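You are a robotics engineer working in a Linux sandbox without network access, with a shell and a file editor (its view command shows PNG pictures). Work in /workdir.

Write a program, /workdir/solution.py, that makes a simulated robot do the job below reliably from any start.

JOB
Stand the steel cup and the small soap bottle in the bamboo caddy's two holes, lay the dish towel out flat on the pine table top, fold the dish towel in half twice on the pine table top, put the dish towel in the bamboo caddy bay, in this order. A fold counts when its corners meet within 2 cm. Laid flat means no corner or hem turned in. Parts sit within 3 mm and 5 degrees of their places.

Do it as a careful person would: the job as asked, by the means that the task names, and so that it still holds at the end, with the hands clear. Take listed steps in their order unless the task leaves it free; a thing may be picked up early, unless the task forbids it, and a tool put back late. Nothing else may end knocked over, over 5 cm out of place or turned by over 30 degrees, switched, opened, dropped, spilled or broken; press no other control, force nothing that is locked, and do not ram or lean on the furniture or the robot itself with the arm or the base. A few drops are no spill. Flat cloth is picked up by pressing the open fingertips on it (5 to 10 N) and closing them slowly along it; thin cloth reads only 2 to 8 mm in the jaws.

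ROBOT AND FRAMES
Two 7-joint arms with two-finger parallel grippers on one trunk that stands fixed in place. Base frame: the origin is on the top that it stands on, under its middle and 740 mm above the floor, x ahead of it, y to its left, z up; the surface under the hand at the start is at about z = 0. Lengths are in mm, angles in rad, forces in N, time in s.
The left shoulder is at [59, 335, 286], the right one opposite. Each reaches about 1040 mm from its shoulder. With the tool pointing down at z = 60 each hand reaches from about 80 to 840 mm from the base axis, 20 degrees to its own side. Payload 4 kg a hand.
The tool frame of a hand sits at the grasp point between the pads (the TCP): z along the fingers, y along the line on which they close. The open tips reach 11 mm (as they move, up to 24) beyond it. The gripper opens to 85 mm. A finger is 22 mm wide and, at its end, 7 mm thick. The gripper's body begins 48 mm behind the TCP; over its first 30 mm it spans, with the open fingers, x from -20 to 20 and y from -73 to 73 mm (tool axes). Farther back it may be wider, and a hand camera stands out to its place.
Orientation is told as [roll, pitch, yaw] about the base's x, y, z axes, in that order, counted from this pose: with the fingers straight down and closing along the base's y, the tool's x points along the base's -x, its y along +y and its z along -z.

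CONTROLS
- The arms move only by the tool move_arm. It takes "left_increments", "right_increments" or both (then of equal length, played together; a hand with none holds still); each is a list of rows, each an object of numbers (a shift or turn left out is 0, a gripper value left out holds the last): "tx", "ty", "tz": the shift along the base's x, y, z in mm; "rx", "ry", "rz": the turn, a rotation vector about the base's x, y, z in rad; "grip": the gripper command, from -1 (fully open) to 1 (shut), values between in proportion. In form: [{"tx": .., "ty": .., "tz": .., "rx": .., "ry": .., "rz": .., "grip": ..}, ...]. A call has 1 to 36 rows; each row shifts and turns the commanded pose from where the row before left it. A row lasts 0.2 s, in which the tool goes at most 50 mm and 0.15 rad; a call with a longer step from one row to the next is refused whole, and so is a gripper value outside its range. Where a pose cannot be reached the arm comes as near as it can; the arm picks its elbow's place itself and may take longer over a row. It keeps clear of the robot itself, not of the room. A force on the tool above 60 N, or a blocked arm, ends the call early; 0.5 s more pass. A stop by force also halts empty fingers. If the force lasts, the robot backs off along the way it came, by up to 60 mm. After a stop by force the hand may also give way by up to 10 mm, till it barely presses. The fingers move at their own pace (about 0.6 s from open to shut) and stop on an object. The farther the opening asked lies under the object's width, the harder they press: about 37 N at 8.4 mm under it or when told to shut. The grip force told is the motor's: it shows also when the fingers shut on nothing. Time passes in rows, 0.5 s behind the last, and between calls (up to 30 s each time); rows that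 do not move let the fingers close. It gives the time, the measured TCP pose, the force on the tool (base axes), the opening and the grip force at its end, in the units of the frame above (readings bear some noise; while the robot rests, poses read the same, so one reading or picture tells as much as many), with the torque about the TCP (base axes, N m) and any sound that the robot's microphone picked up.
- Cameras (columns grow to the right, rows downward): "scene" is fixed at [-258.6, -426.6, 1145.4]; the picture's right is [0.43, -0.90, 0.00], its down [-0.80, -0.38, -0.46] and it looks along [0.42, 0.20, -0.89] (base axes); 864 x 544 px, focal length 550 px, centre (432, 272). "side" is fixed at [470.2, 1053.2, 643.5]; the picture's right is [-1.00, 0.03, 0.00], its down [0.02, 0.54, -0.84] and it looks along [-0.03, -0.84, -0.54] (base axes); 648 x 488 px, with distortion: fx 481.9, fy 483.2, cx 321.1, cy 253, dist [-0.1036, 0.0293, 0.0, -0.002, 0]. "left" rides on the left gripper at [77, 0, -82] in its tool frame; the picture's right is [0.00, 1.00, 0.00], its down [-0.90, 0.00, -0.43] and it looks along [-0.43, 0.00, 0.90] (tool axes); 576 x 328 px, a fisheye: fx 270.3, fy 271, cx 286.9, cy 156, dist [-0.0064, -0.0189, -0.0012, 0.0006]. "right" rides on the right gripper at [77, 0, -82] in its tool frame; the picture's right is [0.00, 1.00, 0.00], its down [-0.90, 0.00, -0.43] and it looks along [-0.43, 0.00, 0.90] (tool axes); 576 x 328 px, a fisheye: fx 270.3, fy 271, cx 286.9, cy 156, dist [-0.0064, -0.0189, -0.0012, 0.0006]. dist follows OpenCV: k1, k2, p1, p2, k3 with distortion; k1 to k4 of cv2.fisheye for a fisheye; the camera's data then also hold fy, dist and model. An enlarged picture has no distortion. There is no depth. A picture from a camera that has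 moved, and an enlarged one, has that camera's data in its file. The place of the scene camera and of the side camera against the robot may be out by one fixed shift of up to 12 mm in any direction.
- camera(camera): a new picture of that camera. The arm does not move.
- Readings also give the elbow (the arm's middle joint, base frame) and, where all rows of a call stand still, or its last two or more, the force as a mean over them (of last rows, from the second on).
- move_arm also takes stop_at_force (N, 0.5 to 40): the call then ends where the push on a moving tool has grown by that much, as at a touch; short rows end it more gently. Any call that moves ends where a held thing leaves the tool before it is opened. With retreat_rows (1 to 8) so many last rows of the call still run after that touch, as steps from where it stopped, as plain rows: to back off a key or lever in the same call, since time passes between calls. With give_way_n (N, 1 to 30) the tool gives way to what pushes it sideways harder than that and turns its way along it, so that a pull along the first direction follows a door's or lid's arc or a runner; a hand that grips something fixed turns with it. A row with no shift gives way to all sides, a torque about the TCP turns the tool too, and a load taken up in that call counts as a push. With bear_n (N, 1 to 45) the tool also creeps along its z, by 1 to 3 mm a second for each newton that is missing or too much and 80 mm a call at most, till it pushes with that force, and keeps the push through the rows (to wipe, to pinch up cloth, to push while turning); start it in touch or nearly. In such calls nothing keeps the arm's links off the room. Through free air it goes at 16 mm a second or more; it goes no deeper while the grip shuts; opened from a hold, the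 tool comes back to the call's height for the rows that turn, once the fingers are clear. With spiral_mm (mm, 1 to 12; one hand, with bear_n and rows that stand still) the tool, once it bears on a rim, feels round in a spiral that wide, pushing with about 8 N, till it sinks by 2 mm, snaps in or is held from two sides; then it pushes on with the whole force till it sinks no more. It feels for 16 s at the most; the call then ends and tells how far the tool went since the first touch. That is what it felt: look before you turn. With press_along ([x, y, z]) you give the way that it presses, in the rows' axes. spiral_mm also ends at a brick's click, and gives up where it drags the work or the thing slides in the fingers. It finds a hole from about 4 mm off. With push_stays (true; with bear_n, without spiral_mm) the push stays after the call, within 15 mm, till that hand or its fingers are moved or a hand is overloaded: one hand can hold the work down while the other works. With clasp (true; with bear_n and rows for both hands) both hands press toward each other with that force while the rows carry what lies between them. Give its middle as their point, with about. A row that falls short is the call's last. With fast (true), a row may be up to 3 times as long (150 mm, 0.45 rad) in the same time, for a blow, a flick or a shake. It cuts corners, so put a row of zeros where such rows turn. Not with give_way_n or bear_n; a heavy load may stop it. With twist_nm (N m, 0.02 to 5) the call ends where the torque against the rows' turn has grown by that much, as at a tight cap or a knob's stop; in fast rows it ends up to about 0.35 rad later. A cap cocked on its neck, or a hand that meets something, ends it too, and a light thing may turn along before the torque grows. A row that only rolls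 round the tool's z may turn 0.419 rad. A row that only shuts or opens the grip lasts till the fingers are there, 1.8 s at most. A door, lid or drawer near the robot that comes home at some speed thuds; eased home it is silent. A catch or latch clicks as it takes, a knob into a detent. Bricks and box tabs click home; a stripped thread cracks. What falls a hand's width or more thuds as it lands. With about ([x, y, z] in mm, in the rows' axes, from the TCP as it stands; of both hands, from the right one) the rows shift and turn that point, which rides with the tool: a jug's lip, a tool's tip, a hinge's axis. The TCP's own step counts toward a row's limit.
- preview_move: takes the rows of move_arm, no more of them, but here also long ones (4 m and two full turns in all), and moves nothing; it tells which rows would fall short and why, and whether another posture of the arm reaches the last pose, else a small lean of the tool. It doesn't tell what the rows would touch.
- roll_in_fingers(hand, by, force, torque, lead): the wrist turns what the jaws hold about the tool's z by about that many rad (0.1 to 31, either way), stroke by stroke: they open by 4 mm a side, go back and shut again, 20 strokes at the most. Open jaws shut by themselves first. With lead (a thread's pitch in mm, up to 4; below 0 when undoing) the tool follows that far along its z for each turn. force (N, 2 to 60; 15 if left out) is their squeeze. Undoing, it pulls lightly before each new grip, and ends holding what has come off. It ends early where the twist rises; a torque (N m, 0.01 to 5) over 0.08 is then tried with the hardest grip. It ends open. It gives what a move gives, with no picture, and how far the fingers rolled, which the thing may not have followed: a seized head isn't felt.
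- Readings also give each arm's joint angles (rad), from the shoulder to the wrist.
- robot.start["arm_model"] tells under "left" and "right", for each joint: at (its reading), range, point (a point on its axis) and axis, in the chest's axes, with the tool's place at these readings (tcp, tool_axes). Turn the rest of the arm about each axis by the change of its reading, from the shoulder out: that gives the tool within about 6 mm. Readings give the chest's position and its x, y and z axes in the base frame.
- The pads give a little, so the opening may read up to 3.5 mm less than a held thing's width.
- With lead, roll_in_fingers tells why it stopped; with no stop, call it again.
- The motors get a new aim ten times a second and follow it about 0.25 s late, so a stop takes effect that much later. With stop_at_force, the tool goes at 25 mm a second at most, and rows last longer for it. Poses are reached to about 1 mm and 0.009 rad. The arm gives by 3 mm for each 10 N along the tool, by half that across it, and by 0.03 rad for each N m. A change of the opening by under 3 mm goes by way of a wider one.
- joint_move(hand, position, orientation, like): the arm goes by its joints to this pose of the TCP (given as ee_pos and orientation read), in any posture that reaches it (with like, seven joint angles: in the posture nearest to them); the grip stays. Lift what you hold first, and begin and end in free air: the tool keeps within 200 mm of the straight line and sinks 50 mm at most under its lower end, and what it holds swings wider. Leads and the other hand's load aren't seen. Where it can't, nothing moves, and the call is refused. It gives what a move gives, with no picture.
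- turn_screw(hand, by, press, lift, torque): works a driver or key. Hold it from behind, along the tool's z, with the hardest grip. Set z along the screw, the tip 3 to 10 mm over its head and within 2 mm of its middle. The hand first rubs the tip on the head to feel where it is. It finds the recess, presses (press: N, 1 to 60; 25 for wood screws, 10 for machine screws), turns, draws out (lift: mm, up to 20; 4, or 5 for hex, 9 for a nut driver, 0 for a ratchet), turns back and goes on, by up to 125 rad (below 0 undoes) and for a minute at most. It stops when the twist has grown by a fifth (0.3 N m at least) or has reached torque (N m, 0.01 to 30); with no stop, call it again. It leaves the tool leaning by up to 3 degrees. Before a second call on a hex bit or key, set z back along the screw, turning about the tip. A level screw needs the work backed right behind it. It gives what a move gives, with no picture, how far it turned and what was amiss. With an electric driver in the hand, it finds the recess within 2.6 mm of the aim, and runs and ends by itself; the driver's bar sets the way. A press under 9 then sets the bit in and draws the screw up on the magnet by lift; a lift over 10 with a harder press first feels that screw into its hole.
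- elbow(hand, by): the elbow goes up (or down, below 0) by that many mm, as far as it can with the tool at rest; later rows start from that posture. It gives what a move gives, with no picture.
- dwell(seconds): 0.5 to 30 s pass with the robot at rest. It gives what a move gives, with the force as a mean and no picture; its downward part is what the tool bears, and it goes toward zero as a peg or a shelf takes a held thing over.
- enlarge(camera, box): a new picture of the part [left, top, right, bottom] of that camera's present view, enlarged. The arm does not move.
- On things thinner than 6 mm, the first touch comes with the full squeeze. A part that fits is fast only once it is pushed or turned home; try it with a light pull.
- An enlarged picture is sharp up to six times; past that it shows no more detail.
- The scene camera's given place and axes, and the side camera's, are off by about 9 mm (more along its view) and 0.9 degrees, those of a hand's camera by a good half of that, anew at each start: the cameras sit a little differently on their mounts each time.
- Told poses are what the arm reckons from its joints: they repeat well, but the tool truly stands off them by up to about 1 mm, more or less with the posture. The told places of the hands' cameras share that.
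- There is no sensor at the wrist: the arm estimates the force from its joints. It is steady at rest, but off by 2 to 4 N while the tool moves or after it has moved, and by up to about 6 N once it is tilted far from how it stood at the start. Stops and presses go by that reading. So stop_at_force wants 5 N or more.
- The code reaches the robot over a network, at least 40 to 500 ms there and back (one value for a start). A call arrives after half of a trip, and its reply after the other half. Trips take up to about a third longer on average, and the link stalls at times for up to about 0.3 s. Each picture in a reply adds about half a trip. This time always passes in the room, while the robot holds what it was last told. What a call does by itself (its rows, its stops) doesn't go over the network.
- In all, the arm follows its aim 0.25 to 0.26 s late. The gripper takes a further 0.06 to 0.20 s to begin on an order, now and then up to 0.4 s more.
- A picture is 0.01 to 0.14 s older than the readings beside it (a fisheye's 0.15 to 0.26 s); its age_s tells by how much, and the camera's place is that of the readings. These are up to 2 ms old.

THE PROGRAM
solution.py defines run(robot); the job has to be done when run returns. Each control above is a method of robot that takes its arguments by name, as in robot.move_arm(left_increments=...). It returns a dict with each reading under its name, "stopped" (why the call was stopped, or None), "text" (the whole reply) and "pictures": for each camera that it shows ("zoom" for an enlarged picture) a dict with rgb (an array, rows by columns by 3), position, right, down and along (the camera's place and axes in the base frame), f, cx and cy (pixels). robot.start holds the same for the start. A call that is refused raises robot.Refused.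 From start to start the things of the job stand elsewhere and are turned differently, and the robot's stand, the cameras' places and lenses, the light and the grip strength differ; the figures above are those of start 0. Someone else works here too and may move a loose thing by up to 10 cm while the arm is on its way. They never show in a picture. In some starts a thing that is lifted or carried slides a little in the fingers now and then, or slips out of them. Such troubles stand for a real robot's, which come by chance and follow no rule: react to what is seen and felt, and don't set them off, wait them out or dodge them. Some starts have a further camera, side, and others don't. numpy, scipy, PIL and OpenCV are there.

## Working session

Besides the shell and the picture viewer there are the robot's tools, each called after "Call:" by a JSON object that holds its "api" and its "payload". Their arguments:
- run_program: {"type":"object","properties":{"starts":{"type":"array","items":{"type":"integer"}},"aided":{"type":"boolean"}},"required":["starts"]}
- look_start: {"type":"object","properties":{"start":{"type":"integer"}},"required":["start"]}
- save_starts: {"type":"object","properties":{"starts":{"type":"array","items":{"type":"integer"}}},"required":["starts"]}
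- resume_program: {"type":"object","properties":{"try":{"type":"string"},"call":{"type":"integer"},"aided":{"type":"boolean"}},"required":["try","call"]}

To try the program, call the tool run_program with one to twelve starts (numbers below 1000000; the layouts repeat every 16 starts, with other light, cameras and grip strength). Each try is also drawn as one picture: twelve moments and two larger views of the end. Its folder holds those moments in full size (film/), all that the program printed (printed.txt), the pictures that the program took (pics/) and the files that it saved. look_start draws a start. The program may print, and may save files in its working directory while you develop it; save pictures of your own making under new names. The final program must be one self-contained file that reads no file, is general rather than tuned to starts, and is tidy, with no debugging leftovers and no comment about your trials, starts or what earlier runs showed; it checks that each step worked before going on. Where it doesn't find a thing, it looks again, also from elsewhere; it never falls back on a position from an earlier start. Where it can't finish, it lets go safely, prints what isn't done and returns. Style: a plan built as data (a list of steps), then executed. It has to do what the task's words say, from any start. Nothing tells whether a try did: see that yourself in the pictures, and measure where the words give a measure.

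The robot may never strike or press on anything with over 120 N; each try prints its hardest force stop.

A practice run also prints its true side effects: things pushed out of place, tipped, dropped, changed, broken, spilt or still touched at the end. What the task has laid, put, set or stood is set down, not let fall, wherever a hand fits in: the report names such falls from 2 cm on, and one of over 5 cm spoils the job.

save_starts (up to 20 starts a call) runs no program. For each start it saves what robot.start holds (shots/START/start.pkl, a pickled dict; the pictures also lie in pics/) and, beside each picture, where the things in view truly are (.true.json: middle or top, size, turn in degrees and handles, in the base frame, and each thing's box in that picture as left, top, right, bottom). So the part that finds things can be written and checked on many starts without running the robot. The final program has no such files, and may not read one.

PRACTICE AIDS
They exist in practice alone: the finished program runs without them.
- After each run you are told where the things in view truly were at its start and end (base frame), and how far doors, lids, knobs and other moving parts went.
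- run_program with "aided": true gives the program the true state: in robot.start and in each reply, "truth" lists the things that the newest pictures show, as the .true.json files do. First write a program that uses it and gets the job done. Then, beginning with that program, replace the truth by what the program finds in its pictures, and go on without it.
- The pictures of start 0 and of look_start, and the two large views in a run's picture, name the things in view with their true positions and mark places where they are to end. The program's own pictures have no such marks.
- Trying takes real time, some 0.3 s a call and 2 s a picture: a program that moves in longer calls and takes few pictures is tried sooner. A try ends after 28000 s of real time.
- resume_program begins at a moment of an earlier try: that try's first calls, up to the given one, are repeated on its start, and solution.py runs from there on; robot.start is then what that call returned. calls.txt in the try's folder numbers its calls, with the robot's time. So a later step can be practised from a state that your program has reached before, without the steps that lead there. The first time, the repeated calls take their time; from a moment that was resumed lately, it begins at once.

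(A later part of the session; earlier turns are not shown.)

```bash
cd /workdir; ls -la . dev tmp runs | head -120; cat dev/p0_head.py
```

```text
.:
total 52
drwxr-xr-x  8 agent agent  4096 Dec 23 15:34 .
drwxr-xr-x 22 root  root   4096 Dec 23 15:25 ..
drwxr-xr-x  2 agent agent  4096 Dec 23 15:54 dev
drwxr-xr-x  2 agent agent  4096 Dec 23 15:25 pics
drwxr-xr-x 19 agent agent  4096 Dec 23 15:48 runs
drwxr-xr-x 22 agent agent  4096 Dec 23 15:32 shots
-rw-r--r--  1 agent agent 19001 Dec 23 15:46 solution.py
drwxr-xr-x  3 agent agent  4096 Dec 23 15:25 start0
drwxr-xr-x  2 agent agent  4096 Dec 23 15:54 tmp

dev:
total 76
drwxr-xr-x 2 agent agent  4096 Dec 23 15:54 .
drwxr-xr-x 8 agent agent  4096 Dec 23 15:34 ..
-rw-r--r-- 1 agent agent  2061 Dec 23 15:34 base0.py
-rw-r--r-- 1 agent agent   693 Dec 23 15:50 data.py
-rw-r--r-- 1 agent agent  1303 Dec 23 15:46 devlib.py
-rw-r--r-- 1 agent agent  1628 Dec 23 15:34 e1.py
-rw-r--r-- 1 agent agent  1711 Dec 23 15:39 e2.py
-rw-r--r-- 1 agent agent  1088 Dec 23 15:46 e3.py
-rw-r--r-- 1 agent agent   750 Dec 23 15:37 mont.py
-rw-r--r-- 1 agent agent  2513 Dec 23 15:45 p0_head.py
-rw-r--r-- 1 agent agent 14387 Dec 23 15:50 p1_motion.py
-rw-r--r-- 1 agent agent 10299 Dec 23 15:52 p2_view.py
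-rw-r--r-- 1 agent agent  5970 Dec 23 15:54 p3_find.py

runs:
total 76
drwxr-xr-x 19 agent agent 4096 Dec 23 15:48 .
drwxr-xr-x  8 agent agent 4096 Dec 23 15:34 ..
drwxr-xr-x  4 agent agent 4096 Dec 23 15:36 002_start0
drwxr-xr-x  4 agent agent 4096 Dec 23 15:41 003_start0
drwxr-xr-x  4 agent agent 4096 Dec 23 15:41 003_start2
drwxr-xr-x  4 agent agent 4096 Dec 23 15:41 003_start3
drwxr-xr-x  4 agent agent 4096 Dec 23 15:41 003_start8
drwxr-xr-x  4 agent agent 4096 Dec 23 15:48 004_start0
drwxr-xr-x  4 agent agent 4096 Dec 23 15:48 004_start1
drwxr-xr-x  4 agent agent 4096 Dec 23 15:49 004_start11
drwxr-xr-x  4 agent agent 4096 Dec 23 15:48 004_start12
drwxr-xr-x  4 agent agent 4096 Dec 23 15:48 004_start13
drwxr-xr-x  4 agent agent 4096 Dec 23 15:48 004_start14
drwxr-xr-x  4 agent agent 4096 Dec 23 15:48 004_start15
drwxr-xr-x  4 agent agent 4096 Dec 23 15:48 004_start18
drwxr-xr-x  4 agent agent 4096 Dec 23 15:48 004_start2
drwxr-xr-x  4 agent agent 4096 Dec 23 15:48 004_start4
drwxr-xr-x  4 agent agent 4096 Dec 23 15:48 004_start7
drwxr-xr-x  4 agent agent 4096 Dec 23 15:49 004_start9

tmp:
total 15004
drwxr-xr-x 2 agent agent    4096 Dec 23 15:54 .
drwxr-xr-x 8 agent agent    4096 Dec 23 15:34 ..
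-rw-r--r-- 1 agent agent 1824027 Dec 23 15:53 a.png
-rw-r--r-- 1 agent agent    1663 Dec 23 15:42 ik.py
-rw-r--r-- 1 agent agent    1242 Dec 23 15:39 kin.py
-rw-r--r-- 1 agent agent 2752017 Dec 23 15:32 scenes0.png
-rw-r--r-- 1 agent agent 2665028 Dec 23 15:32 scenes12.png
-rw-r--r-- 1 agent agent 2687379 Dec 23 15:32 scenes16.png
-rw-r--r-- 1 agent agent 2718787 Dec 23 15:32 scenes4.png
-rw-r--r-- 1 agent agent 2658136 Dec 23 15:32 scenes8.png
-rw-r--r-- 1 agent agent     945 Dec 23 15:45 t1.py
-rw-r--r-- 1 agent agent     761 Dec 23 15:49 t2.py
-rw-r--r-- 1 agent agent    1161 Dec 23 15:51 t3.py
-rw-r--r-- 1 agent agent     912 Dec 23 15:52 t4.py
-rw-r--r-- 1 agent agent     645 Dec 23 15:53 t5.py
-rw-r--r-- 1 agent agent    1363 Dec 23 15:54 t6.py
-rw-r--r-- 1 agent agent    1951 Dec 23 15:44 tri.py
-rw-r--r-- 1 agent agent     784 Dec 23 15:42 v.py
"""Stow the cup and the soap bottle in the caddy, then spread, fold and stow the dish towel.

Lengths are in mm and angles in rad, in the robot's base frame.
"""
from dataclasses import dataclass, field
from itertools import combinations, product

import cv2
import numpy as np
from scipy import ndimage
from scipy.optimize import least_squares, minimize
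from scipy.spatial.transform import Rotation

HANDS = ("left", "right")
UP = np.array([0.0, 0.0, 1.0])


class Trouble(Exception):
    """A step did not work out."""


# ---------------------------------------------------------------- geometry

def unit(v):
    v = np.asarray(v, float)
    return v / np.maximum(np.linalg.norm(v, axis=-1, keepdims=True), 1e-9)


def dist(a, b):
    return float(np.linalg.norm(np.subtract(a, b)))


def at(xy, z):
    return np.array([xy[0], xy[1], z], float)


def bearing(v):
    return float(np.arctan2(v[1], v[0]))


def toward(angle):
    return np.array([np.cos(angle), np.sin(angle)])


def across(v):
    return np.array([-v[1], v[0]], float)


def wrap(angle):
    return (angle + np.pi) % (2 * np.pi) - np.pi


def turn(rotvec):
    return Rotation.from_rotvec(rotvec).as_matrix()


def turn_between(a, b):
    return Rotation.from_matrix(b @ np.swapaxes(a, -1, -2)).as_rotvec()


def grip_frame(heading, lean=0.0):
    """Fingers down, the camera's side at `heading`, the fingertips swung to that side by `lean`."""
    return turn(UP * heading) @ np.diag([1.0, -1.0, -1.0]) @ turn([0.0, lean, 0.0])


def tipped(frame, direction, angle):
    """The frame with its fingertips swung by `angle` toward a level direction."""
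    return turn(at(across(unit(direction)), 0) * -angle) @ frame


@dataclass
class Pose:
    p: np.ndarray
    R: np.ndarray
    gap: float = None

    def shifted(self, by, gap=None):
        return Pose(self.p + np.asarray(by, float), self.R, gap)

    def at_height(self, z, gap=None):
        return Pose(at(self.p, z), self.R, gap)


def steps_between(a, b, stride, swing):
    spin = np.linalg.norm(turn_between(a.R, b.R))
    return max(1, int(np.ceil(dist(a.p, b.p) / stride)), int(np.ceil(spin / swing)))


def blend(a, b, count):
    spin = turn_between(a.R, b.R)
    return [Pose(a.p + (b.p - a.p) * k / count, turn(spin * k / count) @ a.R, b.gap)
            for k in range(1, count + 1)]


def densify(path, stride=45.0, swing=0.2):
    dense = [path[0]]
    for a, b in zip(path, path[1:]):
        dense += blend(a, b, steps_between(a, b, stride, swing))
    return dense
```

```bash
cd /workdir; cat dev/p1_motion.py
```

```text
# ---------------------------------------------------------------- the arms and the room

FULL_GAP = 85.0
JOINT_MARGINS = np.array([0.25, 0.25, 0.25, 0.04, 0.25, 0.2, 0.25])
HAND_BALLS = np.array([
    [0, 0, -68, 36], [0, 0, -110, 42], [0, 0, -160, 48], [0, 0, -215, 48], [0, 0, -265, 48],
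    [77, 0, -86, 22], [45, 0, -115, 22], [55, 25, -165, 26], [55, -25, -165, 26]], float)
MAST_BALLS = np.array([[-0.27 * max(z - 130, 0), 0, z, 45] for z in range(40, 760, 70)]
                      + [[-113, 0, 830, 75]], float)


class Chain:
    """The kinematics of one arm, for many postures at once."""

    def __init__(self, model, chest):
        self.zero = np.array(model["at"])
        self.low, self.high = np.array(model["range"]).T
        self.points = np.array(model["point"]) + chest
        self.axes = unit(model["axis"])
        self.skew = np.cross(np.eye(3), self.axes[:, None, :])
        self.tcp = np.array(model["tcp"]) + chest
        self.tool = Rotation.from_matrix(np.array(model["tool_axes"]).T).as_matrix()

    def forward(self, q):
        change = (q - self.zero)[..., None, None]
        local = np.eye(3) + np.sin(change) * self.skew + (1 - np.cos(change)) * (self.skew @ self.skew)
        R, shift = np.tile(np.eye(3), (len(q), 1, 1)), np.zeros((len(q), 3))
        points, axes = np.empty((2, len(q), 7, 3))
        for j, point in enumerate(self.points):
            points[:, j], axes[:, j] = R @ point + shift, R @ self.axes[j]
            R = R @ local[:, j]
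            shift = points[:, j] - R @ point
        return points, axes, R @ self.tcp + shift, R @ self.tool

    def solve(self, q, pose, rounds):
        """Least-norm steps toward a pose, as the arm takes them; gives postures and misses in mm."""
        for k in range(rounds + 1):
            points, axes, tcp, R = self.forward(q)
            error = np.hstack([(pose.p - tcp) / 1000, turn_between(R, pose.R)])
            if k == rounds:
                break
            J = np.concatenate([np.cross(axes, tcp[:, None] - points) / 1000, axes], axis=2)
            gram = np.swapaxes(J, 1, 2) @ J + 2e-4 * np.eye(6)
            step = (J @ np.linalg.solve(gram, error[..., None]))[..., 0]
            q = q + step / np.maximum(1, np.abs(step).max(axis=1, keepdims=True) / 0.5)
        return q, np.linalg.norm(error * [1000, 1000, 1000, 200, 200, 200], axis=1)

    def postures(self, pose):
        """Elbow-up postures that reach a pose."""
        facing = bearing(pose.p - 310 * pose.R[:, 2] - self.points[0]) * self.axes[0, 2]
        q = np.array([[facing + share * swivel, lift, swivel, 1.8, 0, 1.0, 0] for swivel in np.linspace(-1.4, 1.4, 11)
                      for lift, share in ((0.6, 0.5), (0.2, 0.8), (-0.2, 0.8))])
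        R = self.forward(q)[3]
        q[:, 6] += np.arctan2(R[:, :, 1] @ pose.R[:, 0], R[:, :, 0] @ pose.R[:, 0])
        q, miss = self.solve(q, pose, 16)
        q = wrap(q)
        return q[(miss < 1) & (self.slack(q) > 0)]

    def slack(self, q):
        """How far the joints stay from where the arm begins to dodge their ends."""
        return (np.minimum(q - self.low, self.high - q) - JOINT_MARGINS).min(axis=1)

    def balls(self, q, gap):
        """Balls that cover the arm: middles (postures, balls, 3) and radii; the last four are the fingers."""
        points, _, tcp, R = self.forward(q)
        shoulder, elbow, wrist = points[:, 1], points[:, 3], points[:, 5]
        links = [shoulder + (elbow - shoulder) * k for k in (0.4, 0.6, 0.8, 1.0)]
        links += [elbow + (wrist - elbow) * k for k in (0.25, 0.5, 0.75, 1.0)]
        fingers = [[0, side * (gap / 2 + out), z, r] for out, z, r in ((14, -40, 17), (4, 6, 11)) for side in (-1, 1)]
        hand = np.vstack([HAND_BALLS, fingers])
        middles = np.concatenate([np.stack(links, 1), tcp[:, None] + hand[:, :3] @ np.swapaxes(R, 1, 2)], axis=1)
        return middles, np.r_[52, 52, 56, 62, 52, 48, 48, 56, hand[:, 3]]


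@dataclass
class Room:
    """The two walls at the table, the wall cabinet over it, and what stands on it."""
    back: float
    right: float
    things: dict = field(default_factory=dict)

    CABINET_DEPTH, CABINET_HEIGHT = 415.0, 700.0
    DOOR_FROM_CORNER, DOOR_FRAME = 630.0, 30.0

    def clearance(self, middles, radii, ignore=()):
        x, y, z = np.moveaxis(middles, -1, 0)
        under, before = self.CABINET_HEIGHT - z, self.back - self.CABINET_DEPTH - x
        beside, behind = y - self.right - self.DOOR_FRAME, x - self.back + self.DOOR_FROM_CORNER
        gaps = [self.back - x, y - self.right, outside(under, before), outside(beside, behind)]
        for name, (middle, axis, half, rounding, top) in self.things.items():
            if name not in ignore:
                off = middles[..., :2] - middle
                level = outside(np.abs(off @ axis) - half[0], np.abs(off @ across(axis)) - half[1]) - rounding
                gaps.append(outside(level, z - top))
        free = np.min(gaps, axis=0) - radii
        free[:, :-4] = np.minimum(free[:, :-4], z[:, :-4] - radii[:-4])
        return free.min(axis=1)

    def put(self, name, middle, top, half=(0, 0), axis=(1, 0), rounding=0.0):
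        self.things[name] = (np.array(middle[:2], float), np.array(axis, float), half, rounding, top)


def outside(a, b):
    """The signed distance from a corner whose faces lie at the signed distances a and b."""
    return np.hypot(np.maximum(a, 0), np.maximum(b, 0)) + np.minimum(np.maximum(a, b), 0)


def ball_gap(middles, radii, others, other_radii):
    apart = np.linalg.norm(middles[..., :, None, :] - others[..., None, :, :], axis=-1)
    return (apart - radii[:, None] - other_radii).min(axis=(-1, -2))


class Body:
    """Moves the two arms and keeps them clear of the room."""

    def __init__(self, robot):
        self.robot, self.state, self.room = robot, robot.start, None
        chest = np.array(robot.start["chest position"])
        self.chains = {hand: Chain(robot.start["arm_model"][hand], chest) for hand in HANDS}
        self.random = np.random.default_rng(0)

    def pose(self, hand):
        R = Rotation.from_euler("xyz", self.state[hand + "_orientation"]).as_matrix() @ np.diag([-1.0, 1, -1])
        return Pose(np.array(self.state[hand + "_ee_pos"], float), R)

    def joints(self, hand):
        return np.array([self.state[hand + "_joint angles"]], float)

    def gap(self, hand):
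        return self.state[hand + "_finger_gap"]

    def force(self, hand):
        return np.array(self.state[hand + "_wrist_force"], float)

    def call(self, control, **arguments):
        try:
            self.state = getattr(self.robot, control)(**arguments)
        except self.robot.Refused as refusal:
            raise Trouble(f"{control} was refused: {refusal}") from refusal
        return self.state["stopped"]

    def clearance(self, hand, q, gap=FULL_GAP, ignore=(), alone=False):
        middles, radii = self.chains[hand].balls(q, gap)
        free = np.minimum(self.room.clearance(middles, radii, ignore),
                          ball_gap(middles, radii, MAST_BALLS[:, :3], MAST_BALLS[:, 3]) - 10)
        if not alone:
            other = other_hand(hand)
            others = self.chains[other].balls(self.joints(other), self.gap(other))
            free = np.minimum(free, ball_gap(middles, radii, *others) - 10)
        return free

    def rate(self, hand, q, path, **room):
        """The merit of each posture for following a path; below zero it will not do."""
        chain, trail, miss = self.chains[hand], [], 0
        for pose in densify(path):
            q, off = chain.solve(q, pose, 2)
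            trail.append(q)
            miss = np.maximum(miss, off)
        shape, trail = (len(trail), len(q)), np.concatenate(trail)
        free = self.clearance(hand, trail, **room).reshape(shape).min(axis=0)
        slack = chain.slack(trail).reshape(shape).min(axis=0)
        return np.minimum.reduce([free, 600 * slack, 150 - 50 * miss, np.full(len(q), 40.0)])

    def best_posture(self, hand, path, **room):
        q = self.chains[hand].postures(path[0])
        if not len(q):
            return -1000.0, None
        merit = self.rate(hand, q, path, **room)
        best = np.argmax(merit - 3 * np.abs(q[:, 2]) - 2 * np.abs(q[:, 4]) - np.abs(q[:, 6]))
        return float(merit[best]), q[best]

    def choose(self, hand, paths, enough=25.0, **room):
        """The first of the paths that leaves enough room, or else the roomiest; with its merit."""
        best = (-np.inf, None)
        for path in paths:
            merit = self.best_posture(hand, path, **room)[0]
            if merit > best[0]:
                best = (merit, path)
            if merit >= enough:
                break
        return best

    def reach(self, hand, path, **room):
        """Go through free air to the start of a path, in a posture that suits all of it."""
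        merit, goal = self.best_posture(hand, path, **room)
        if merit < 0:
            raise Trouble(f"the {hand} hand has no room at {np.round(path[0].p)}")
        if not self.can_glide(hand, path, min(merit, 25.0) - 3, **room):
            self.swing(hand, goal)
        self.move({hand: path[:1]})

    def can_glide(self, hand, path, merit, **room):
        """Whether a straight move of the tool is clear and leaves a posture that suits the path."""
        here, q = self.pose(hand), self.joints(hand)
        if np.linalg.norm(turn_between(here.R, path[0].R)) > 2.2:
            return False
        if self.rate(hand, q, [here, path[0]])[0] < max(min(merit, self.clearance(hand, q)[0] - 3), 0):
            return False
        for pose in densify([here, path[0]]):
            q = self.chains[hand].solve(q, pose, 2)[0]
        return self.rate(hand, q, path, **room)[0] >= max(merit, 0) and abs(q[0, 2]) < 1.5

    def swing(self, hand, goal):
        """Go by the joints to a posture; where the robot declines a way, try another."""
        for attempt in range(8):
            try:
                for q in self.route(hand, self.joints(hand)[0], goal, detour=attempt > 0):
                    _, _, tcp, R = self.chains[hand].forward(q[None])
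                    angles = Rotation.from_matrix(R[0] @ np.diag([-1.0, 1, -1])).as_euler("xyz")
                    stopped = self.call("joint_move", hand=hand, position=tcp[0].tolist(),
                                        orientation=angles.tolist(), like=q.tolist())
                    if stopped or np.abs(self.joints(hand) - q).max() > 0.35:
                        raise Trouble(f"the {hand} arm left its way: {stopped}")
                return
            except Trouble:
                if attempt == 7:
                    raise

    def route(self, hand, start, goal, detour):
        """Postures to pass on a clear way between two postures, the goal included."""
        chain = self.chains[hand]
        ends = self.clearance(hand, np.array([start, goal]))
        share = np.linspace(0, 1, 13)[1:, None]
        for spread, count in ((0.0, 1), (0.3, 40), (0.6, 150), (1.0, 400))[detour:]:
            vias = (start + goal) / 2 + spread * self.random.normal(size=(count, 7))
            vias = np.clip(vias, chain.low + JOINT_MARGINS, chain.high - JOINT_MARGINS)[:, None]
            trail = np.concatenate([start + (vias - start) * share, vias + (goal - vias) * share], axis=1)
            free = self.clearance(hand, trail.reshape(-1, 7)).reshape(count, -1)
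            tips = chain.forward(trail.reshape(-1, 7))[2][:, 2].reshape(count, -1)
            lowest = min(self.pose(hand).p[2], tips[0, -1], 90.0) - 5
            ramp = np.minimum(ends[0] - 3 + np.arange(24), ends[1] - 3 + np.arange(24)[::-1])
            good = (free >= np.minimum(ramp, 25.0)).all(axis=1) & (tips >= lowest).all(axis=1)
            if good.any():
                length = np.abs(vias[:, 0] - start).sum(axis=1) + np.abs(vias[:, 0] - goal).sum(axis=1)
                via = vias[np.argmin(np.where(good, length, np.inf)), 0]
                corners = [start, via, goal] if spread else [start, goal]
                return [q for a, b in zip(corners, corners[1:]) for q in self.hops(chain, a, b)]
        raise Trouble(f"the {hand} arm finds no clear way")

    @staticmethod
    def hops(chain, a, b):
        """Cuts a straight way of the joints into hops over which the tool strays little."""
        for count in range(1, 9):
            tcp = chain.forward(np.linspace(a, b, 2 * count + 1))[2]
            if np.linalg.norm(tcp[1::2] - (tcp[:-1:2] + tcp[2::2]) / 2, axis=1).max() < 45:
                break
        return np.linspace(a, b, count + 1)[1:]

    def move(self, paths, stride=45.0, swing=0.14, rest=0, **options):
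        """Lead one hand or both through poses; tells why the move was stopped, if it was."""
        last = {hand: self.pose(hand) for hand in paths}
        rows = {hand: [] for hand in paths}
        for goals in zip(*paths.values()):
            count = max(steps_between(last[hand], goal, stride, swing) for hand, goal in zip(paths, goals))
            for hand, goal in zip(paths, goals):
                step = np.r_[goal.p - last[hand].p, turn_between(last[hand].R, goal.R)] / count
                row = dict(zip(("tx", "ty", "tz", "rx", "ry", "rz"), step.tolist()))
                if goal.gap is not None:
                    row["grip"] = grip_for(goal.gap)
                rows[hand] += [row] * count
                last[hand] = goal
        stopped = self.play({hand: r + [{"tx": 0.0}] * rest for hand, r in rows.items()}, **options)
        if not options:
            if stopped:
                raise Trouble(stopped)
            for hand, goal in last.items():
                if dist(self.pose(hand).p, goal.p) > 12:
                    raise Trouble(f"the {hand} hand fell short of {np.round(goal.p)}")
        return stopped

    def play(self, rows, **options):
        for first in range(0, len(next(iter(rows.values()))), 36):
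            chunk = {hand + "_increments": r[first:first + 36] for hand, r in rows.items()}
            stopped = self.call("move_arm", **chunk, **options)
            if stopped:
                return stopped
        return None

    def set_gap(self, hands, gap):
        self.play({hand: [{"grip": grip_for(gap)}] for hand in hands})


def grip_for(gap):
    return float(np.clip(1 - 2 * gap / FULL_GAP, -1, 1))


def other_hand(hand):
    return HANDS[1 - HANDS.index(hand)]
```

```bash
cd /workdir; cat dev/p2_view.py; cat dev/p3_find.py
```

```text
# ---------------------------------------------------------------- cameras

CAMERA_PLACE = np.array([76.8, 0.0, -81.6])
CAMERA_TILT = 0.4455
CAMERA_AXES = np.array([[0, 1, 0], [-np.cos(CAMERA_TILT), 0, -np.sin(CAMERA_TILT)],
                        [-np.sin(CAMERA_TILT), 0, np.cos(CAMERA_TILT)]])
PAD_TIP, PAD_HALF_WIDTH, PAD_THICKNESS = 11.0, 11.0, 7.0


class View:
    """A picture and its camera; `offset` is the camera's shift and turn on its mount."""

    def __init__(self, picture, offset=None, gap=None):
        self.rgb = np.asarray(picture["rgb"], np.float32)
        self.focal = np.array([picture["f"], picture.get("fy", picture["f"])])
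        self.centre = np.array([picture["cx"], picture["cy"]]) - 0.5
        self.model, self.lens = picture.get("model"), picture.get("dist")
        axes = np.array([picture["right"], picture["down"], picture["along"]], float)
        self.told = np.array(picture["position"], float), Rotation.from_matrix(axes).as_matrix()
        self.gap = gap
        self.mount(np.zeros(6) if offset is None else offset)

    def mount(self, offset):
        position, axes = self.told
        self.position, self.axes = position + offset[:3] @ axes, turn(offset[3:]) @ axes

    def from_tool(self, points):
        position, axes = self.told
        return position + (points - CAMERA_PLACE) @ CAMERA_AXES.T @ axes

    def pixels(self, points):
        local = (points - self.position) @ self.axes.T
        flat = local[..., :2] / np.maximum(local[..., 2:], 1e-3)
        radius = np.maximum(np.linalg.norm(flat, axis=-1, keepdims=True), 1e-9)
        if self.model == "fisheye":
            angle = np.minimum(np.arctan(radius), 1.3)
            flat = flat / radius * angle * np.polyval([*self.lens[::-1], 1], angle ** 2)
            flat = np.where(angle < 1.02, flat, 9.0)
        elif self.model == "radial":
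            flat = flat * np.polyval([self.lens[1], self.lens[0], 1], np.minimum(radius, 1.2) ** 2)
        return self.centre + self.focal * flat

    def rays(self, pixels):
        flat = (np.asarray(pixels, float) - self.centre) / self.focal
        if self.model == "fisheye":
            radius = np.maximum(np.linalg.norm(flat, axis=-1, keepdims=True), 1e-9)
            angle = radius
            for _ in range(5):
                angle = radius / np.polyval([*self.lens[::-1], 1], angle ** 2)
            flat = flat / radius * np.tan(np.minimum(angle, 1.4))
        return unit(np.concatenate([flat, np.ones_like(flat[..., :1])], axis=-1) @ self.axes)

    def on_level(self, pixels, z):
        rays = self.rays(pixels)
        return self.position + rays * (z - self.position[2]) / np.minimum(rays[..., 2:], -1e-3)

    def at_height(self, xy, seen_at, z):
        """Where a point that was taken to be at the height `seen_at` lies if it is at z."""
        share = (self.position[2] - z) / (self.position[2] - seen_at)
        return self.position[:2] + (xy - self.position[:2]) * share

    def free(self):
        """The pixels that the camera's own hand does not hide."""
        mask = np.ones(self.rgb.shape[:2], np.uint8)
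        if self.gap is not None:
            half = self.gap / 2
            tip = PAD_TIP + 13 * np.sqrt(1 - min(self.gap / FULL_GAP, 1) ** 2)
            for side in (-1, 1):
                finger = [[x, side * y, z] for x in (-13, 13) for y, z in
                          ((half - 2, tip + 2), (half + 10, tip + 2), (half + 18, tip - 14), (half - 2, tip - 42))]
                linkage = [[x, side * y, z] for x in (-22, 18) for y, z in
                           ((half + 1, tip - 36), (half + 30, tip - 34), (75, -60), (6, -75), (75, -80))]
                body = [[x, side * y, z] for x in (-38, 20) for y in (0, 32) for z in (-46, -90)]
                for part in (finger, linkage, body):
                    corners = np.clip(self.pixels(self.from_tool(np.array(part, float))), -3000, 3000)
                    cv2.fillConvexPoly(mask, cv2.convexHull(corners.astype(np.int32)), 0)
        return mask.astype(np.float32)

    def read(self, image, points):
        """The image's values at points of the room; zero outside of it."""
        return read_pixels(image, self.pixels(points))


def read_pixels(image, pixels):
    flat = pixels.reshape(-1, 2).astype(np.float32)
    padded = np.pad(flat, ((0, -len(flat) % 1024), (0, 0))).reshape(-1, 1024, 2)
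    values = cv2.remap(image, padded, None, cv2.INTER_LINEAR)
    return values.reshape(-1, *image.shape[2:])[:len(flat)].reshape(pixels.shape[:-1] + image.shape[2:])


class Grid:
    """A map of the table; rows run along x and columns along y."""

    def __init__(self, low, high, step):
        self.low, self.step = np.array(low, float), step
        self.xy = np.stack(np.meshgrid(*[np.arange(a, b, step) for a, b in zip(low, high)], indexing="ij"), axis=-1)

    def level(self, z):
        return np.concatenate([self.xy, np.full_like(self.xy[..., :1], z)], axis=-1)

    def read(self, image, xy):
        return read_pixels(image, ((xy - self.low) / self.step)[..., ::-1])

    def place(self, index):
        return self.low + np.array(index, float) * self.step

    def peak(self, score):
        index = np.unravel_index(np.argmax(score), score.shape)
        return self.place(index), float(score[index])


def blur(image, sigma):
    return cv2.GaussianBlur(image, (0, 0), sigma)


def ramp(values, low, high):
    return np.clip((values - low) / (high - low), 0, 1).astype(np.float32)


def tints(rgb, sigma=0.8):
    """Per pixel: how yellow and how strong its colour is beside the wood's (0 and 1), and its brightness."""
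    logs = np.log(blur(rgb, sigma) + 5)
    green_red, green_blue = logs[..., 1] - logs[..., 0], logs[..., 1] - logs[..., 2]
    wood = (green_red < -0.25) & (green_blue > 0.3) & (green_blue < 0.9) & (logs[..., 0] > 4.3)
    if wood.mean() < 0.02:
        usual = -0.38, 0.55, 4.7
    else:
        usual = np.median(green_red[wood]), np.median(green_blue[wood]), np.median(logs[..., 1][wood])
    return (green_red - usual[0] + 0.62 * (green_blue - usual[1]),
            (green_blue - green_red) / (usual[1] - usual[0]), np.exp(logs[..., 1] - usual[2]))


def line_points(a, b, count):
    """Points of an edge, and its direction at each."""
    a, b = np.array(a, float), np.array(b, float)
    return np.linspace(a, b, count), np.tile(unit(b - a), (count, 1))


def ring_points(middle, radius, z, count=40):
    around = toward(np.linspace(0, 2 * np.pi, count, endpoint=False)).T
    return np.c_[middle + radius * around, np.full(count, z)], np.c_[-around[:, 1], around[:, 0], np.zeros(count)]


def join(edges):
    return tuple(np.concatenate(part) for part in zip(*edges))


def edge_normals(view, points, tangents):
    pixels = view.pixels(points)
    along = unit(view.pixels(points + 0.5 * tangents) - pixels)
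    return pixels, np.stack([-along[..., 1], along[..., 0]], axis=-1)


def fit_edges(view, image, model, start, spreads, reaches, least_step, free=None):
    """Fits a model's edges to steps in an image that fall toward the right of each edge as pictured.

    Gives the model's figures and the share of its edge points that met such a step.
    """
    figures, share = np.array(start, float), 0.0
    for reach in reaches:
        pixels, normals = edge_normals(view, *model(figures))
        offsets = np.arange(-reach - 1, reach + 1.01, 0.25)
        places = pixels[:, None] + normals[:, None] * offsets[:, None]
        profile = read_pixels(image, places)
        steps = profile[:, :-8] - profile[:, 8:]
        best = np.argmax(steps * (1 - 0.3 * np.abs(offsets[4:-4]) / reach), axis=1)
        window = np.abs(np.arange(steps.shape[1]) - best[:, None]) <= 4
        top = steps[np.arange(len(best)), best]
        weights = np.maximum(steps - 0.6 * top[:, None], 0) * window + 1e-9
        found = pixels + normals * ((weights @ offsets[4:-4]) / weights.sum(axis=1))[:, None]
        visible = read_pixels(np.ones_like(image) if free is None else free, places).min(axis=1) > 0.99
        good = visible & (top > least_step)
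        if good.sum() < 8:
            return figures, 0.0

        def misses(trial):
            off = ((view.pixels(model(trial)[0]) - found) * normals).sum(axis=1)
            return np.r_[off[good], (trial - start) / spreads]

        figures = least_squares(misses, figures, loss="cauchy", f_scale=max(0.5, reach / 5), x_scale=spreads).x
        share = (np.abs(misses(figures)[:good.sum()]) < 1).sum() / max(visible.sum(), len(visible) / 2)
    return figures, share


def pad_outline(gap):
    """The edges of both finger pads that stand out against the table, in the tool's frame."""
    edges = []
    for side in (-1, 1):
        inner, outer = side * (gap / 2 + PAD[0]), side * (gap / 2 + PAD[1])
        for a, b, count in (([PAD[2], outer, 0], [PAD[2], outer, 7], 5),
                            ([PAD[3], outer - side, PAD[4]], [PAD[3], inner + 1.5 * side, PAD[4]], 8),
                            ([7, inner, PAD[4]], [-5, inner, PAD[4]], 10),
                            ([PAD[5], inner, 4], [PAD[5], inner + side * PAD[6], -24], 24)):
            edges.append(line_points(*((a, b) if side < 0 else (b, a)), count))
    return join(edges)

PAD = np.array([0, 7, 11, 10, 11, -11, 0.0])

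def mount_offset(view):
    """How a hand's camera sits on its mount, from where the open fingers show; None if they do not."""
    image = blur(2 * view.rgb[..., 0] - view.rgb[..., 2], 0.7)
    image = np.log(np.maximum(image, 0) + 30)
    points, tangents = pad_outline(view.gap)
    points, tangents = view.from_tool(points), view.from_tool(points + tangents) - view.from_tool(points)
    view.mount(np.zeros(6))
    shifts = np.array(list(product(np.arange(-12, 12.1, 1.0), repeat=3)))
    pixels, normals = edge_normals(view, points - (shifts @ view.axes)[:, None], tangents)
    contrast = read_pixels(image, pixels - 2 * normals) - read_pixels(image, pixels + 2 * normals)
    start = np.r_[shifts[np.argmax(np.minimum(contrast, 1).mean(axis=1))], 0, 0, 0]

    def model(offset):
        view.mount(offset)
        return points, tangents

    offset, share = fit_edges(view, image, model, start, np.array([8, 8, 8, 0.01, 0.01, 0.01]), (4, 2, 1.5), 0.15)
    view.mount(offset)
    return offset if share > 0.7 else None


# ---------------------------------------------------------------- finding the room and the rigid things

TABLE_MAP = (-150, -950), (900, 800)
CADDY_HALF, CADDY_TOP, CADDY_FLOOR = np.array([168.0, 103.0]), 40.0, 6.0
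BAY_MIDDLE, BAY_HALF = np.array([36.0, 0.0]), np.array([123.0, 95.0])


@dataclass(frozen=True)
class Vessel:
    """A round thing that belongs in one of the caddy's holes, given in the caddy's axes."""
    name: str
    radius: float
    height: float
    grip_height: float
    hole: tuple
    hole_radius: float


CUP = Vessel("steel cup", 27.5, 85.0, 70.0, (-128.0, 50.0), 28.5)
BOTTLE = Vessel("soap bottle", 21.0, 118.0, 78.0, (-128.0, -45.0), 22.0)


@dataclass
class Caddy:
    middle: np.ndarray
    yaw: float

    def place(self, local):
        axis = toward(self.yaw)
        return self.middle + np.asarray(local, float) @ np.array([axis, across(axis)])

    def outline(self):
        """The rims of the holes and the edges of the top, each with its darker side on the right."""
        edges = []
        for vessel in (CUP, BOTTLE):
            points, tangents = ring_points(self.place(vessel.hole), vessel.hole_radius, CADDY_TOP)
            edges.append((points, -tangents))
        corners = self.place(CADDY_HALF * [[1, 1], [-1, 1], [-1, -1], [1, -1], [1, 1]])
        for a, b in zip(corners, corners[1:]):
            edges.append(line_points(at(a + 0.03 * (b - a), CADDY_TOP), at(b - 0.03 * (b - a), CADDY_TOP), 20))
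        return join(edges)


def wall_shade(yellow, strength):
    return ramp(yellow, 0.12, 0.18) * ramp(strength, 0.6, 0.45)


def find_walls(views):
    """Where the table meets the wall ahead and the wall on the right; None for one that does not show."""
    grid = Grid(*TABLE_MAP, 4.0)
    ahead, beside = 0, 0
    for view, weight in views:
        yellow, strength, _ = tints(view.rgb)
        wood = view.read(ramp(strength, 0.5, 0.7) * ramp(yellow, 0.2, 0.14) * view.free(), grid.level(0))
        wall = view.read(wall_shade(yellow, strength) * view.free(), grid.level(0))
        for cells in (1, 2, 4, 7):
            ahead = ahead + weight * (np.roll(wood, cells, 0) * np.roll(wall, -cells, 0)).sum(axis=1)
            beside = beside + weight * (np.roll(wood, -cells, 1) * np.roll(wall, cells, 1)).sum(axis=0)
    ahead, beside = ndimage.gaussian_filter1d(ahead, 1), ndimage.gaussian_filter1d(beside, 1)
    corner = grid.place([np.argmax(ahead), np.argmax(beside)])
    return [float(c) if votes.max() > 12 else None for c, votes in zip(corner, (ahead, beside))]


def find_caddy(views):
    """The caddy's rough place from its paler wood and its two dark holes, or None."""
    grid = Grid(*TABLE_MAP, 6.0)
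    pale, dark, seen = np.zeros((3,) + grid.xy.shape[:2], np.float32)
    for view in views:
        yellow, strength, bright = tints(view.rgb)
        wood = view.read(ramp(strength, 0.5, 0.65) * ramp(yellow, 0.3, 0.2) * view.free(), grid.level(CADDY_TOP))
        light = view.read(np.log(bright), grid.level(CADDY_TOP))
        around = blur(light * wood, 4) / (blur(wood, 4) + 1e-3)
        pale += wood * view.read(2 * ramp(yellow, 0.02, 0.07) - 1, grid.level(CADDY_TOP))
        dark += wood * np.clip((around - light) / 0.25, -1, 1)
        seen += wood
    pale, dark = pale / np.maximum(seen, 1), dark / np.maximum(seen, 1)
    offsets = Grid((-222, -222), (223, 223), grid.step).xy
    best = (0.0, None)
    for yaw in np.radians(np.arange(0, 360, 5)):
        local = offsets @ np.array([toward(yaw), across(toward(yaw))]).T
        out = (np.abs(local) - CADDY_HALF).max(axis=-1)
        shape = np.where(out < 0, 0.4 + 0.6 * (out > -30), -1.0 * (out < 30))
        holes = sum(np.linalg.norm(local - v.hole, axis=-1) < v.hole_radius for v in (CUP, BOTTLE))
        score = (cv2.filter2D(pale, -1, shape / np.abs(shape).sum(), borderType=cv2.BORDER_CONSTANT)
                 + cv2.filter2D(dark, -1, 0.5 * holes / holes.sum(), borderType=cv2.BORDER_CONSTANT))
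        middle, value = grid.peak(score)
        if value > best[0]:
            best = (value, Caddy(middle, float(wrap(yaw))))
    return best[1] if best[0] > 0.45 else None


def fit_caddy(view, rough):
    """The caddy's exact place from its edges, or None if they are not where they should be."""
    image = np.log(blur(view.rgb[..., 1], 0.7) + 10)
    figures, share = fit_edges(view, image, lambda f: Caddy(f[:2], f[2]).outline(), np.r_[rough.middle, rough.yaw],
                               np.array([30, 30, 0.2]), (14, 7, 3, 1.5), 0.06, view.free())
    return Caddy(figures[:2], float(figures[2])) if share > 0.55 else None


def disc(radius, step, inner=-1.0):
    reach = np.ceil(radius / step) * step
    away = np.linalg.norm(Grid((-reach, -reach), (reach + 1, reach + 1), step).xy, axis=-1)
    kernel = (away <= radius) & (away > inner)
    return kernel / kernel.sum()


def find_vessel(views, vessel):
    """The rough place of the standing cup or bottle, from the look of its top; None if it does not show."""
    grid = Grid(*TABLE_MAP, 3.0)
    score = 0
    for view in views:
        yellow, strength, bright = tints(view.rgb)
        free, clear = view.free(), 1 - wall_shade(yellow, strength)

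        def share(image, z, radius, inner=-1.0):
            return cv2.filter2D(view.read(image * free, grid.level(z)), -1, disc(radius, grid.step, inner))

        if vessel is CUP:
            steel = ramp(strength, 0.55, 0.35) * clear
            match = (share(steel, vessel.height, 24) * np.sqrt(np.abs(share(ramp(bright, 0.9, 0.65), vessel.height, 24)))
                     * share(1 - steel, vessel.height, 42, 32))
        else:
            amber = ramp(strength - 2 * yellow, 1.4, 1.7)
            match = (share(ramp(bright, 0.5, 0.35) * (1 - amber), vessel.height - 5, 8)
                     * np.minimum(share(amber, 82, 20, 12) / 0.45, 1))
        score = np.maximum(score, match)
    middle, value = grid.peak(blur(score, 1.0))
    return middle if value > 0.45 else None
```

```bash
cd /workdir; cat dev/devlib.py dev/data.py dev/e3.py dev/mont.py
```

```text
import pickle, time
SQ=[124,0,452,328]
class Dev:
    """wraps robot: keeps truth and logs"""
    def __init__(s,robot):
        s.r=robot; s.start=robot.start; s.Refused=robot.Refused; s.th={}; s.shots=[]; s.tag=''; s.t=0; s.last=robot.start
        s.note(robot.start)
    def note(s,res):
        for t in res.get('truth') or []: s.th[t['name']]=t
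    def __getattr__(s,name):
        f=getattr(s.r,name)
        def g(**kw):
            res=f(**kw); s.note(res)
            if 'time_s' in res: s.t=res['time_s']; s.last=res
            if name in('camera','enlarge'):
                for k,p in res['pictures'].items():
                    q=dict(p); q['rgb']=cv2.imencode('.png',np.ascontiguousarray(p['rgb']))[1]
                    s.shots.append(dict(tag=s.tag,cam=kw['camera'],kind=name,pic=q,truth=res.get('truth'),t=s.t,
                        state={a:b for a,b in s.last.items() if a not in('pictures','text','truth','arm_model')}))
            return res
        return g
    def save(s):
        pickle.dump(s.shots,open('shots.pkl','wb'))
def say(b,tag,hands=HANDS):
    r=b.state
    print(tag,'t',r['time_s'],(r['stopped'] or '')[:60],*[f"| {h[0]} {r[h+'_ee_pos']} F{r[h+'_wrist_force']} g{r[h+'_finger_gap']} q{np.round(r[h+'_joint angles'],1).tolist()}" for h in hands],flush=True)
import pickle,json,glob,sys,numpy as np,cv2
sys.path.insert(0,'/workdir/dev')
from mont import mont
np.set_printoptions(precision=2,suppress=True,linewidth=200)
def shots(path):
    sh=pickle.load(open(f'/workdir/runs/{path}/shots.pkl','rb'))
    for s in sh: s['pic']['rgb']=cv2.imdecode(s['pic']['rgb'],1)
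    return sh
def start(i):
    s=pickle.load(open(f'/workdir/shots/{i}/start.pkl','rb'));th={}
    for c in s['pictures']:
        for t in json.load(open(f'/workdir/shots/{i}/pics/000_{c}.true.json'))['things']: th[t['name']]=t
    return s,th
def src(*names): return ''.join(open(f'/workdir/dev/{n}.py').read() for n in names)
def bgr(im): return np.ascontiguousarray(im[...,::-1])
def run(robot):
    d=Dev(robot); b=Body(d); T=np.array(d.th['pine table top']['top']); b.room=Room(T[0]+390,T[1]-610)
    C=np.array(d.th['bamboo caddy']['centre']); W=np.array(d.th['dish towel']['centre'])
    def look(h,xy,z,heading,tag,raw=True,sq=True):
        R=grip_frame(heading,0.44); p=at(xy,z)-R@[77,0,-82]
        pose=Pose(p,R,85); m,q=b.best_posture(h,[pose]); t=d.t
        try: b.reach(h,[pose])
        except Trouble as e: print('TROUBLE',e); return
        print(tag,'merit',round(m),'dt',round(d.t-t,1),'qerr',np.round(np.abs(b.joints(h)[0]-q).max(),2),'perr',round(dist(b.pose(h).p,p),1))
        d.tag=tag
        if raw: d.camera(camera=h)
        if sq: d.enlarge(camera=h,box=SQ)
    try:
        look('left',W[:2],370,0,'towel')
        look('right',(430,b.room.right+240),370,0,'survey1')
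        look('right',(280,b.room.right+240),370,0,'survey2')
        look('right',C[:2]-[125,0],220,0.3,'holes',raw=False)
        look('right',C[:2]-[100,0],250,1.4,'holes2',raw=False)
        look('left',W[:2]+[0,-80],330,-0.8,'towel2',raw=False)
    finally: d.save()
import sys, cv2, numpy as np
def mont(files,out,cols=3,w=480):
    ims=[]
    for f in files:
        im=cv2.imread(f) if isinstance(f,str) else f
        im=cv2.resize(im,(w,int(im.shape[0]*w/im.shape[1])),interpolation=cv2.INTER_AREA)
        if isinstance(f,str): cv2.putText(im,f.split('/')[-1][:-4],(3,14),0,0.45,(255,255,0),1)
        ims.append(im)
    rows=[]
    for k in range(0,len(ims),cols):
        r=ims[k:k+cols];h=max(i.shape[0] for i in r)
        r=[np.pad(i,((0,h-i.shape[0]),(0,0),(0,0))) for i in r]
        row=np.hstack(r);rows.append(np.pad(row,((0,0),(0,cols*w-row.shape[1]),(0,0))))
    cv2.imwrite(out,np.vstack(rows))
if __name__=='__main__':
    mont(sys.argv[3:],'/workdir/tmp/a.png',int(sys.argv[1]),int(sys.argv[2]))
```

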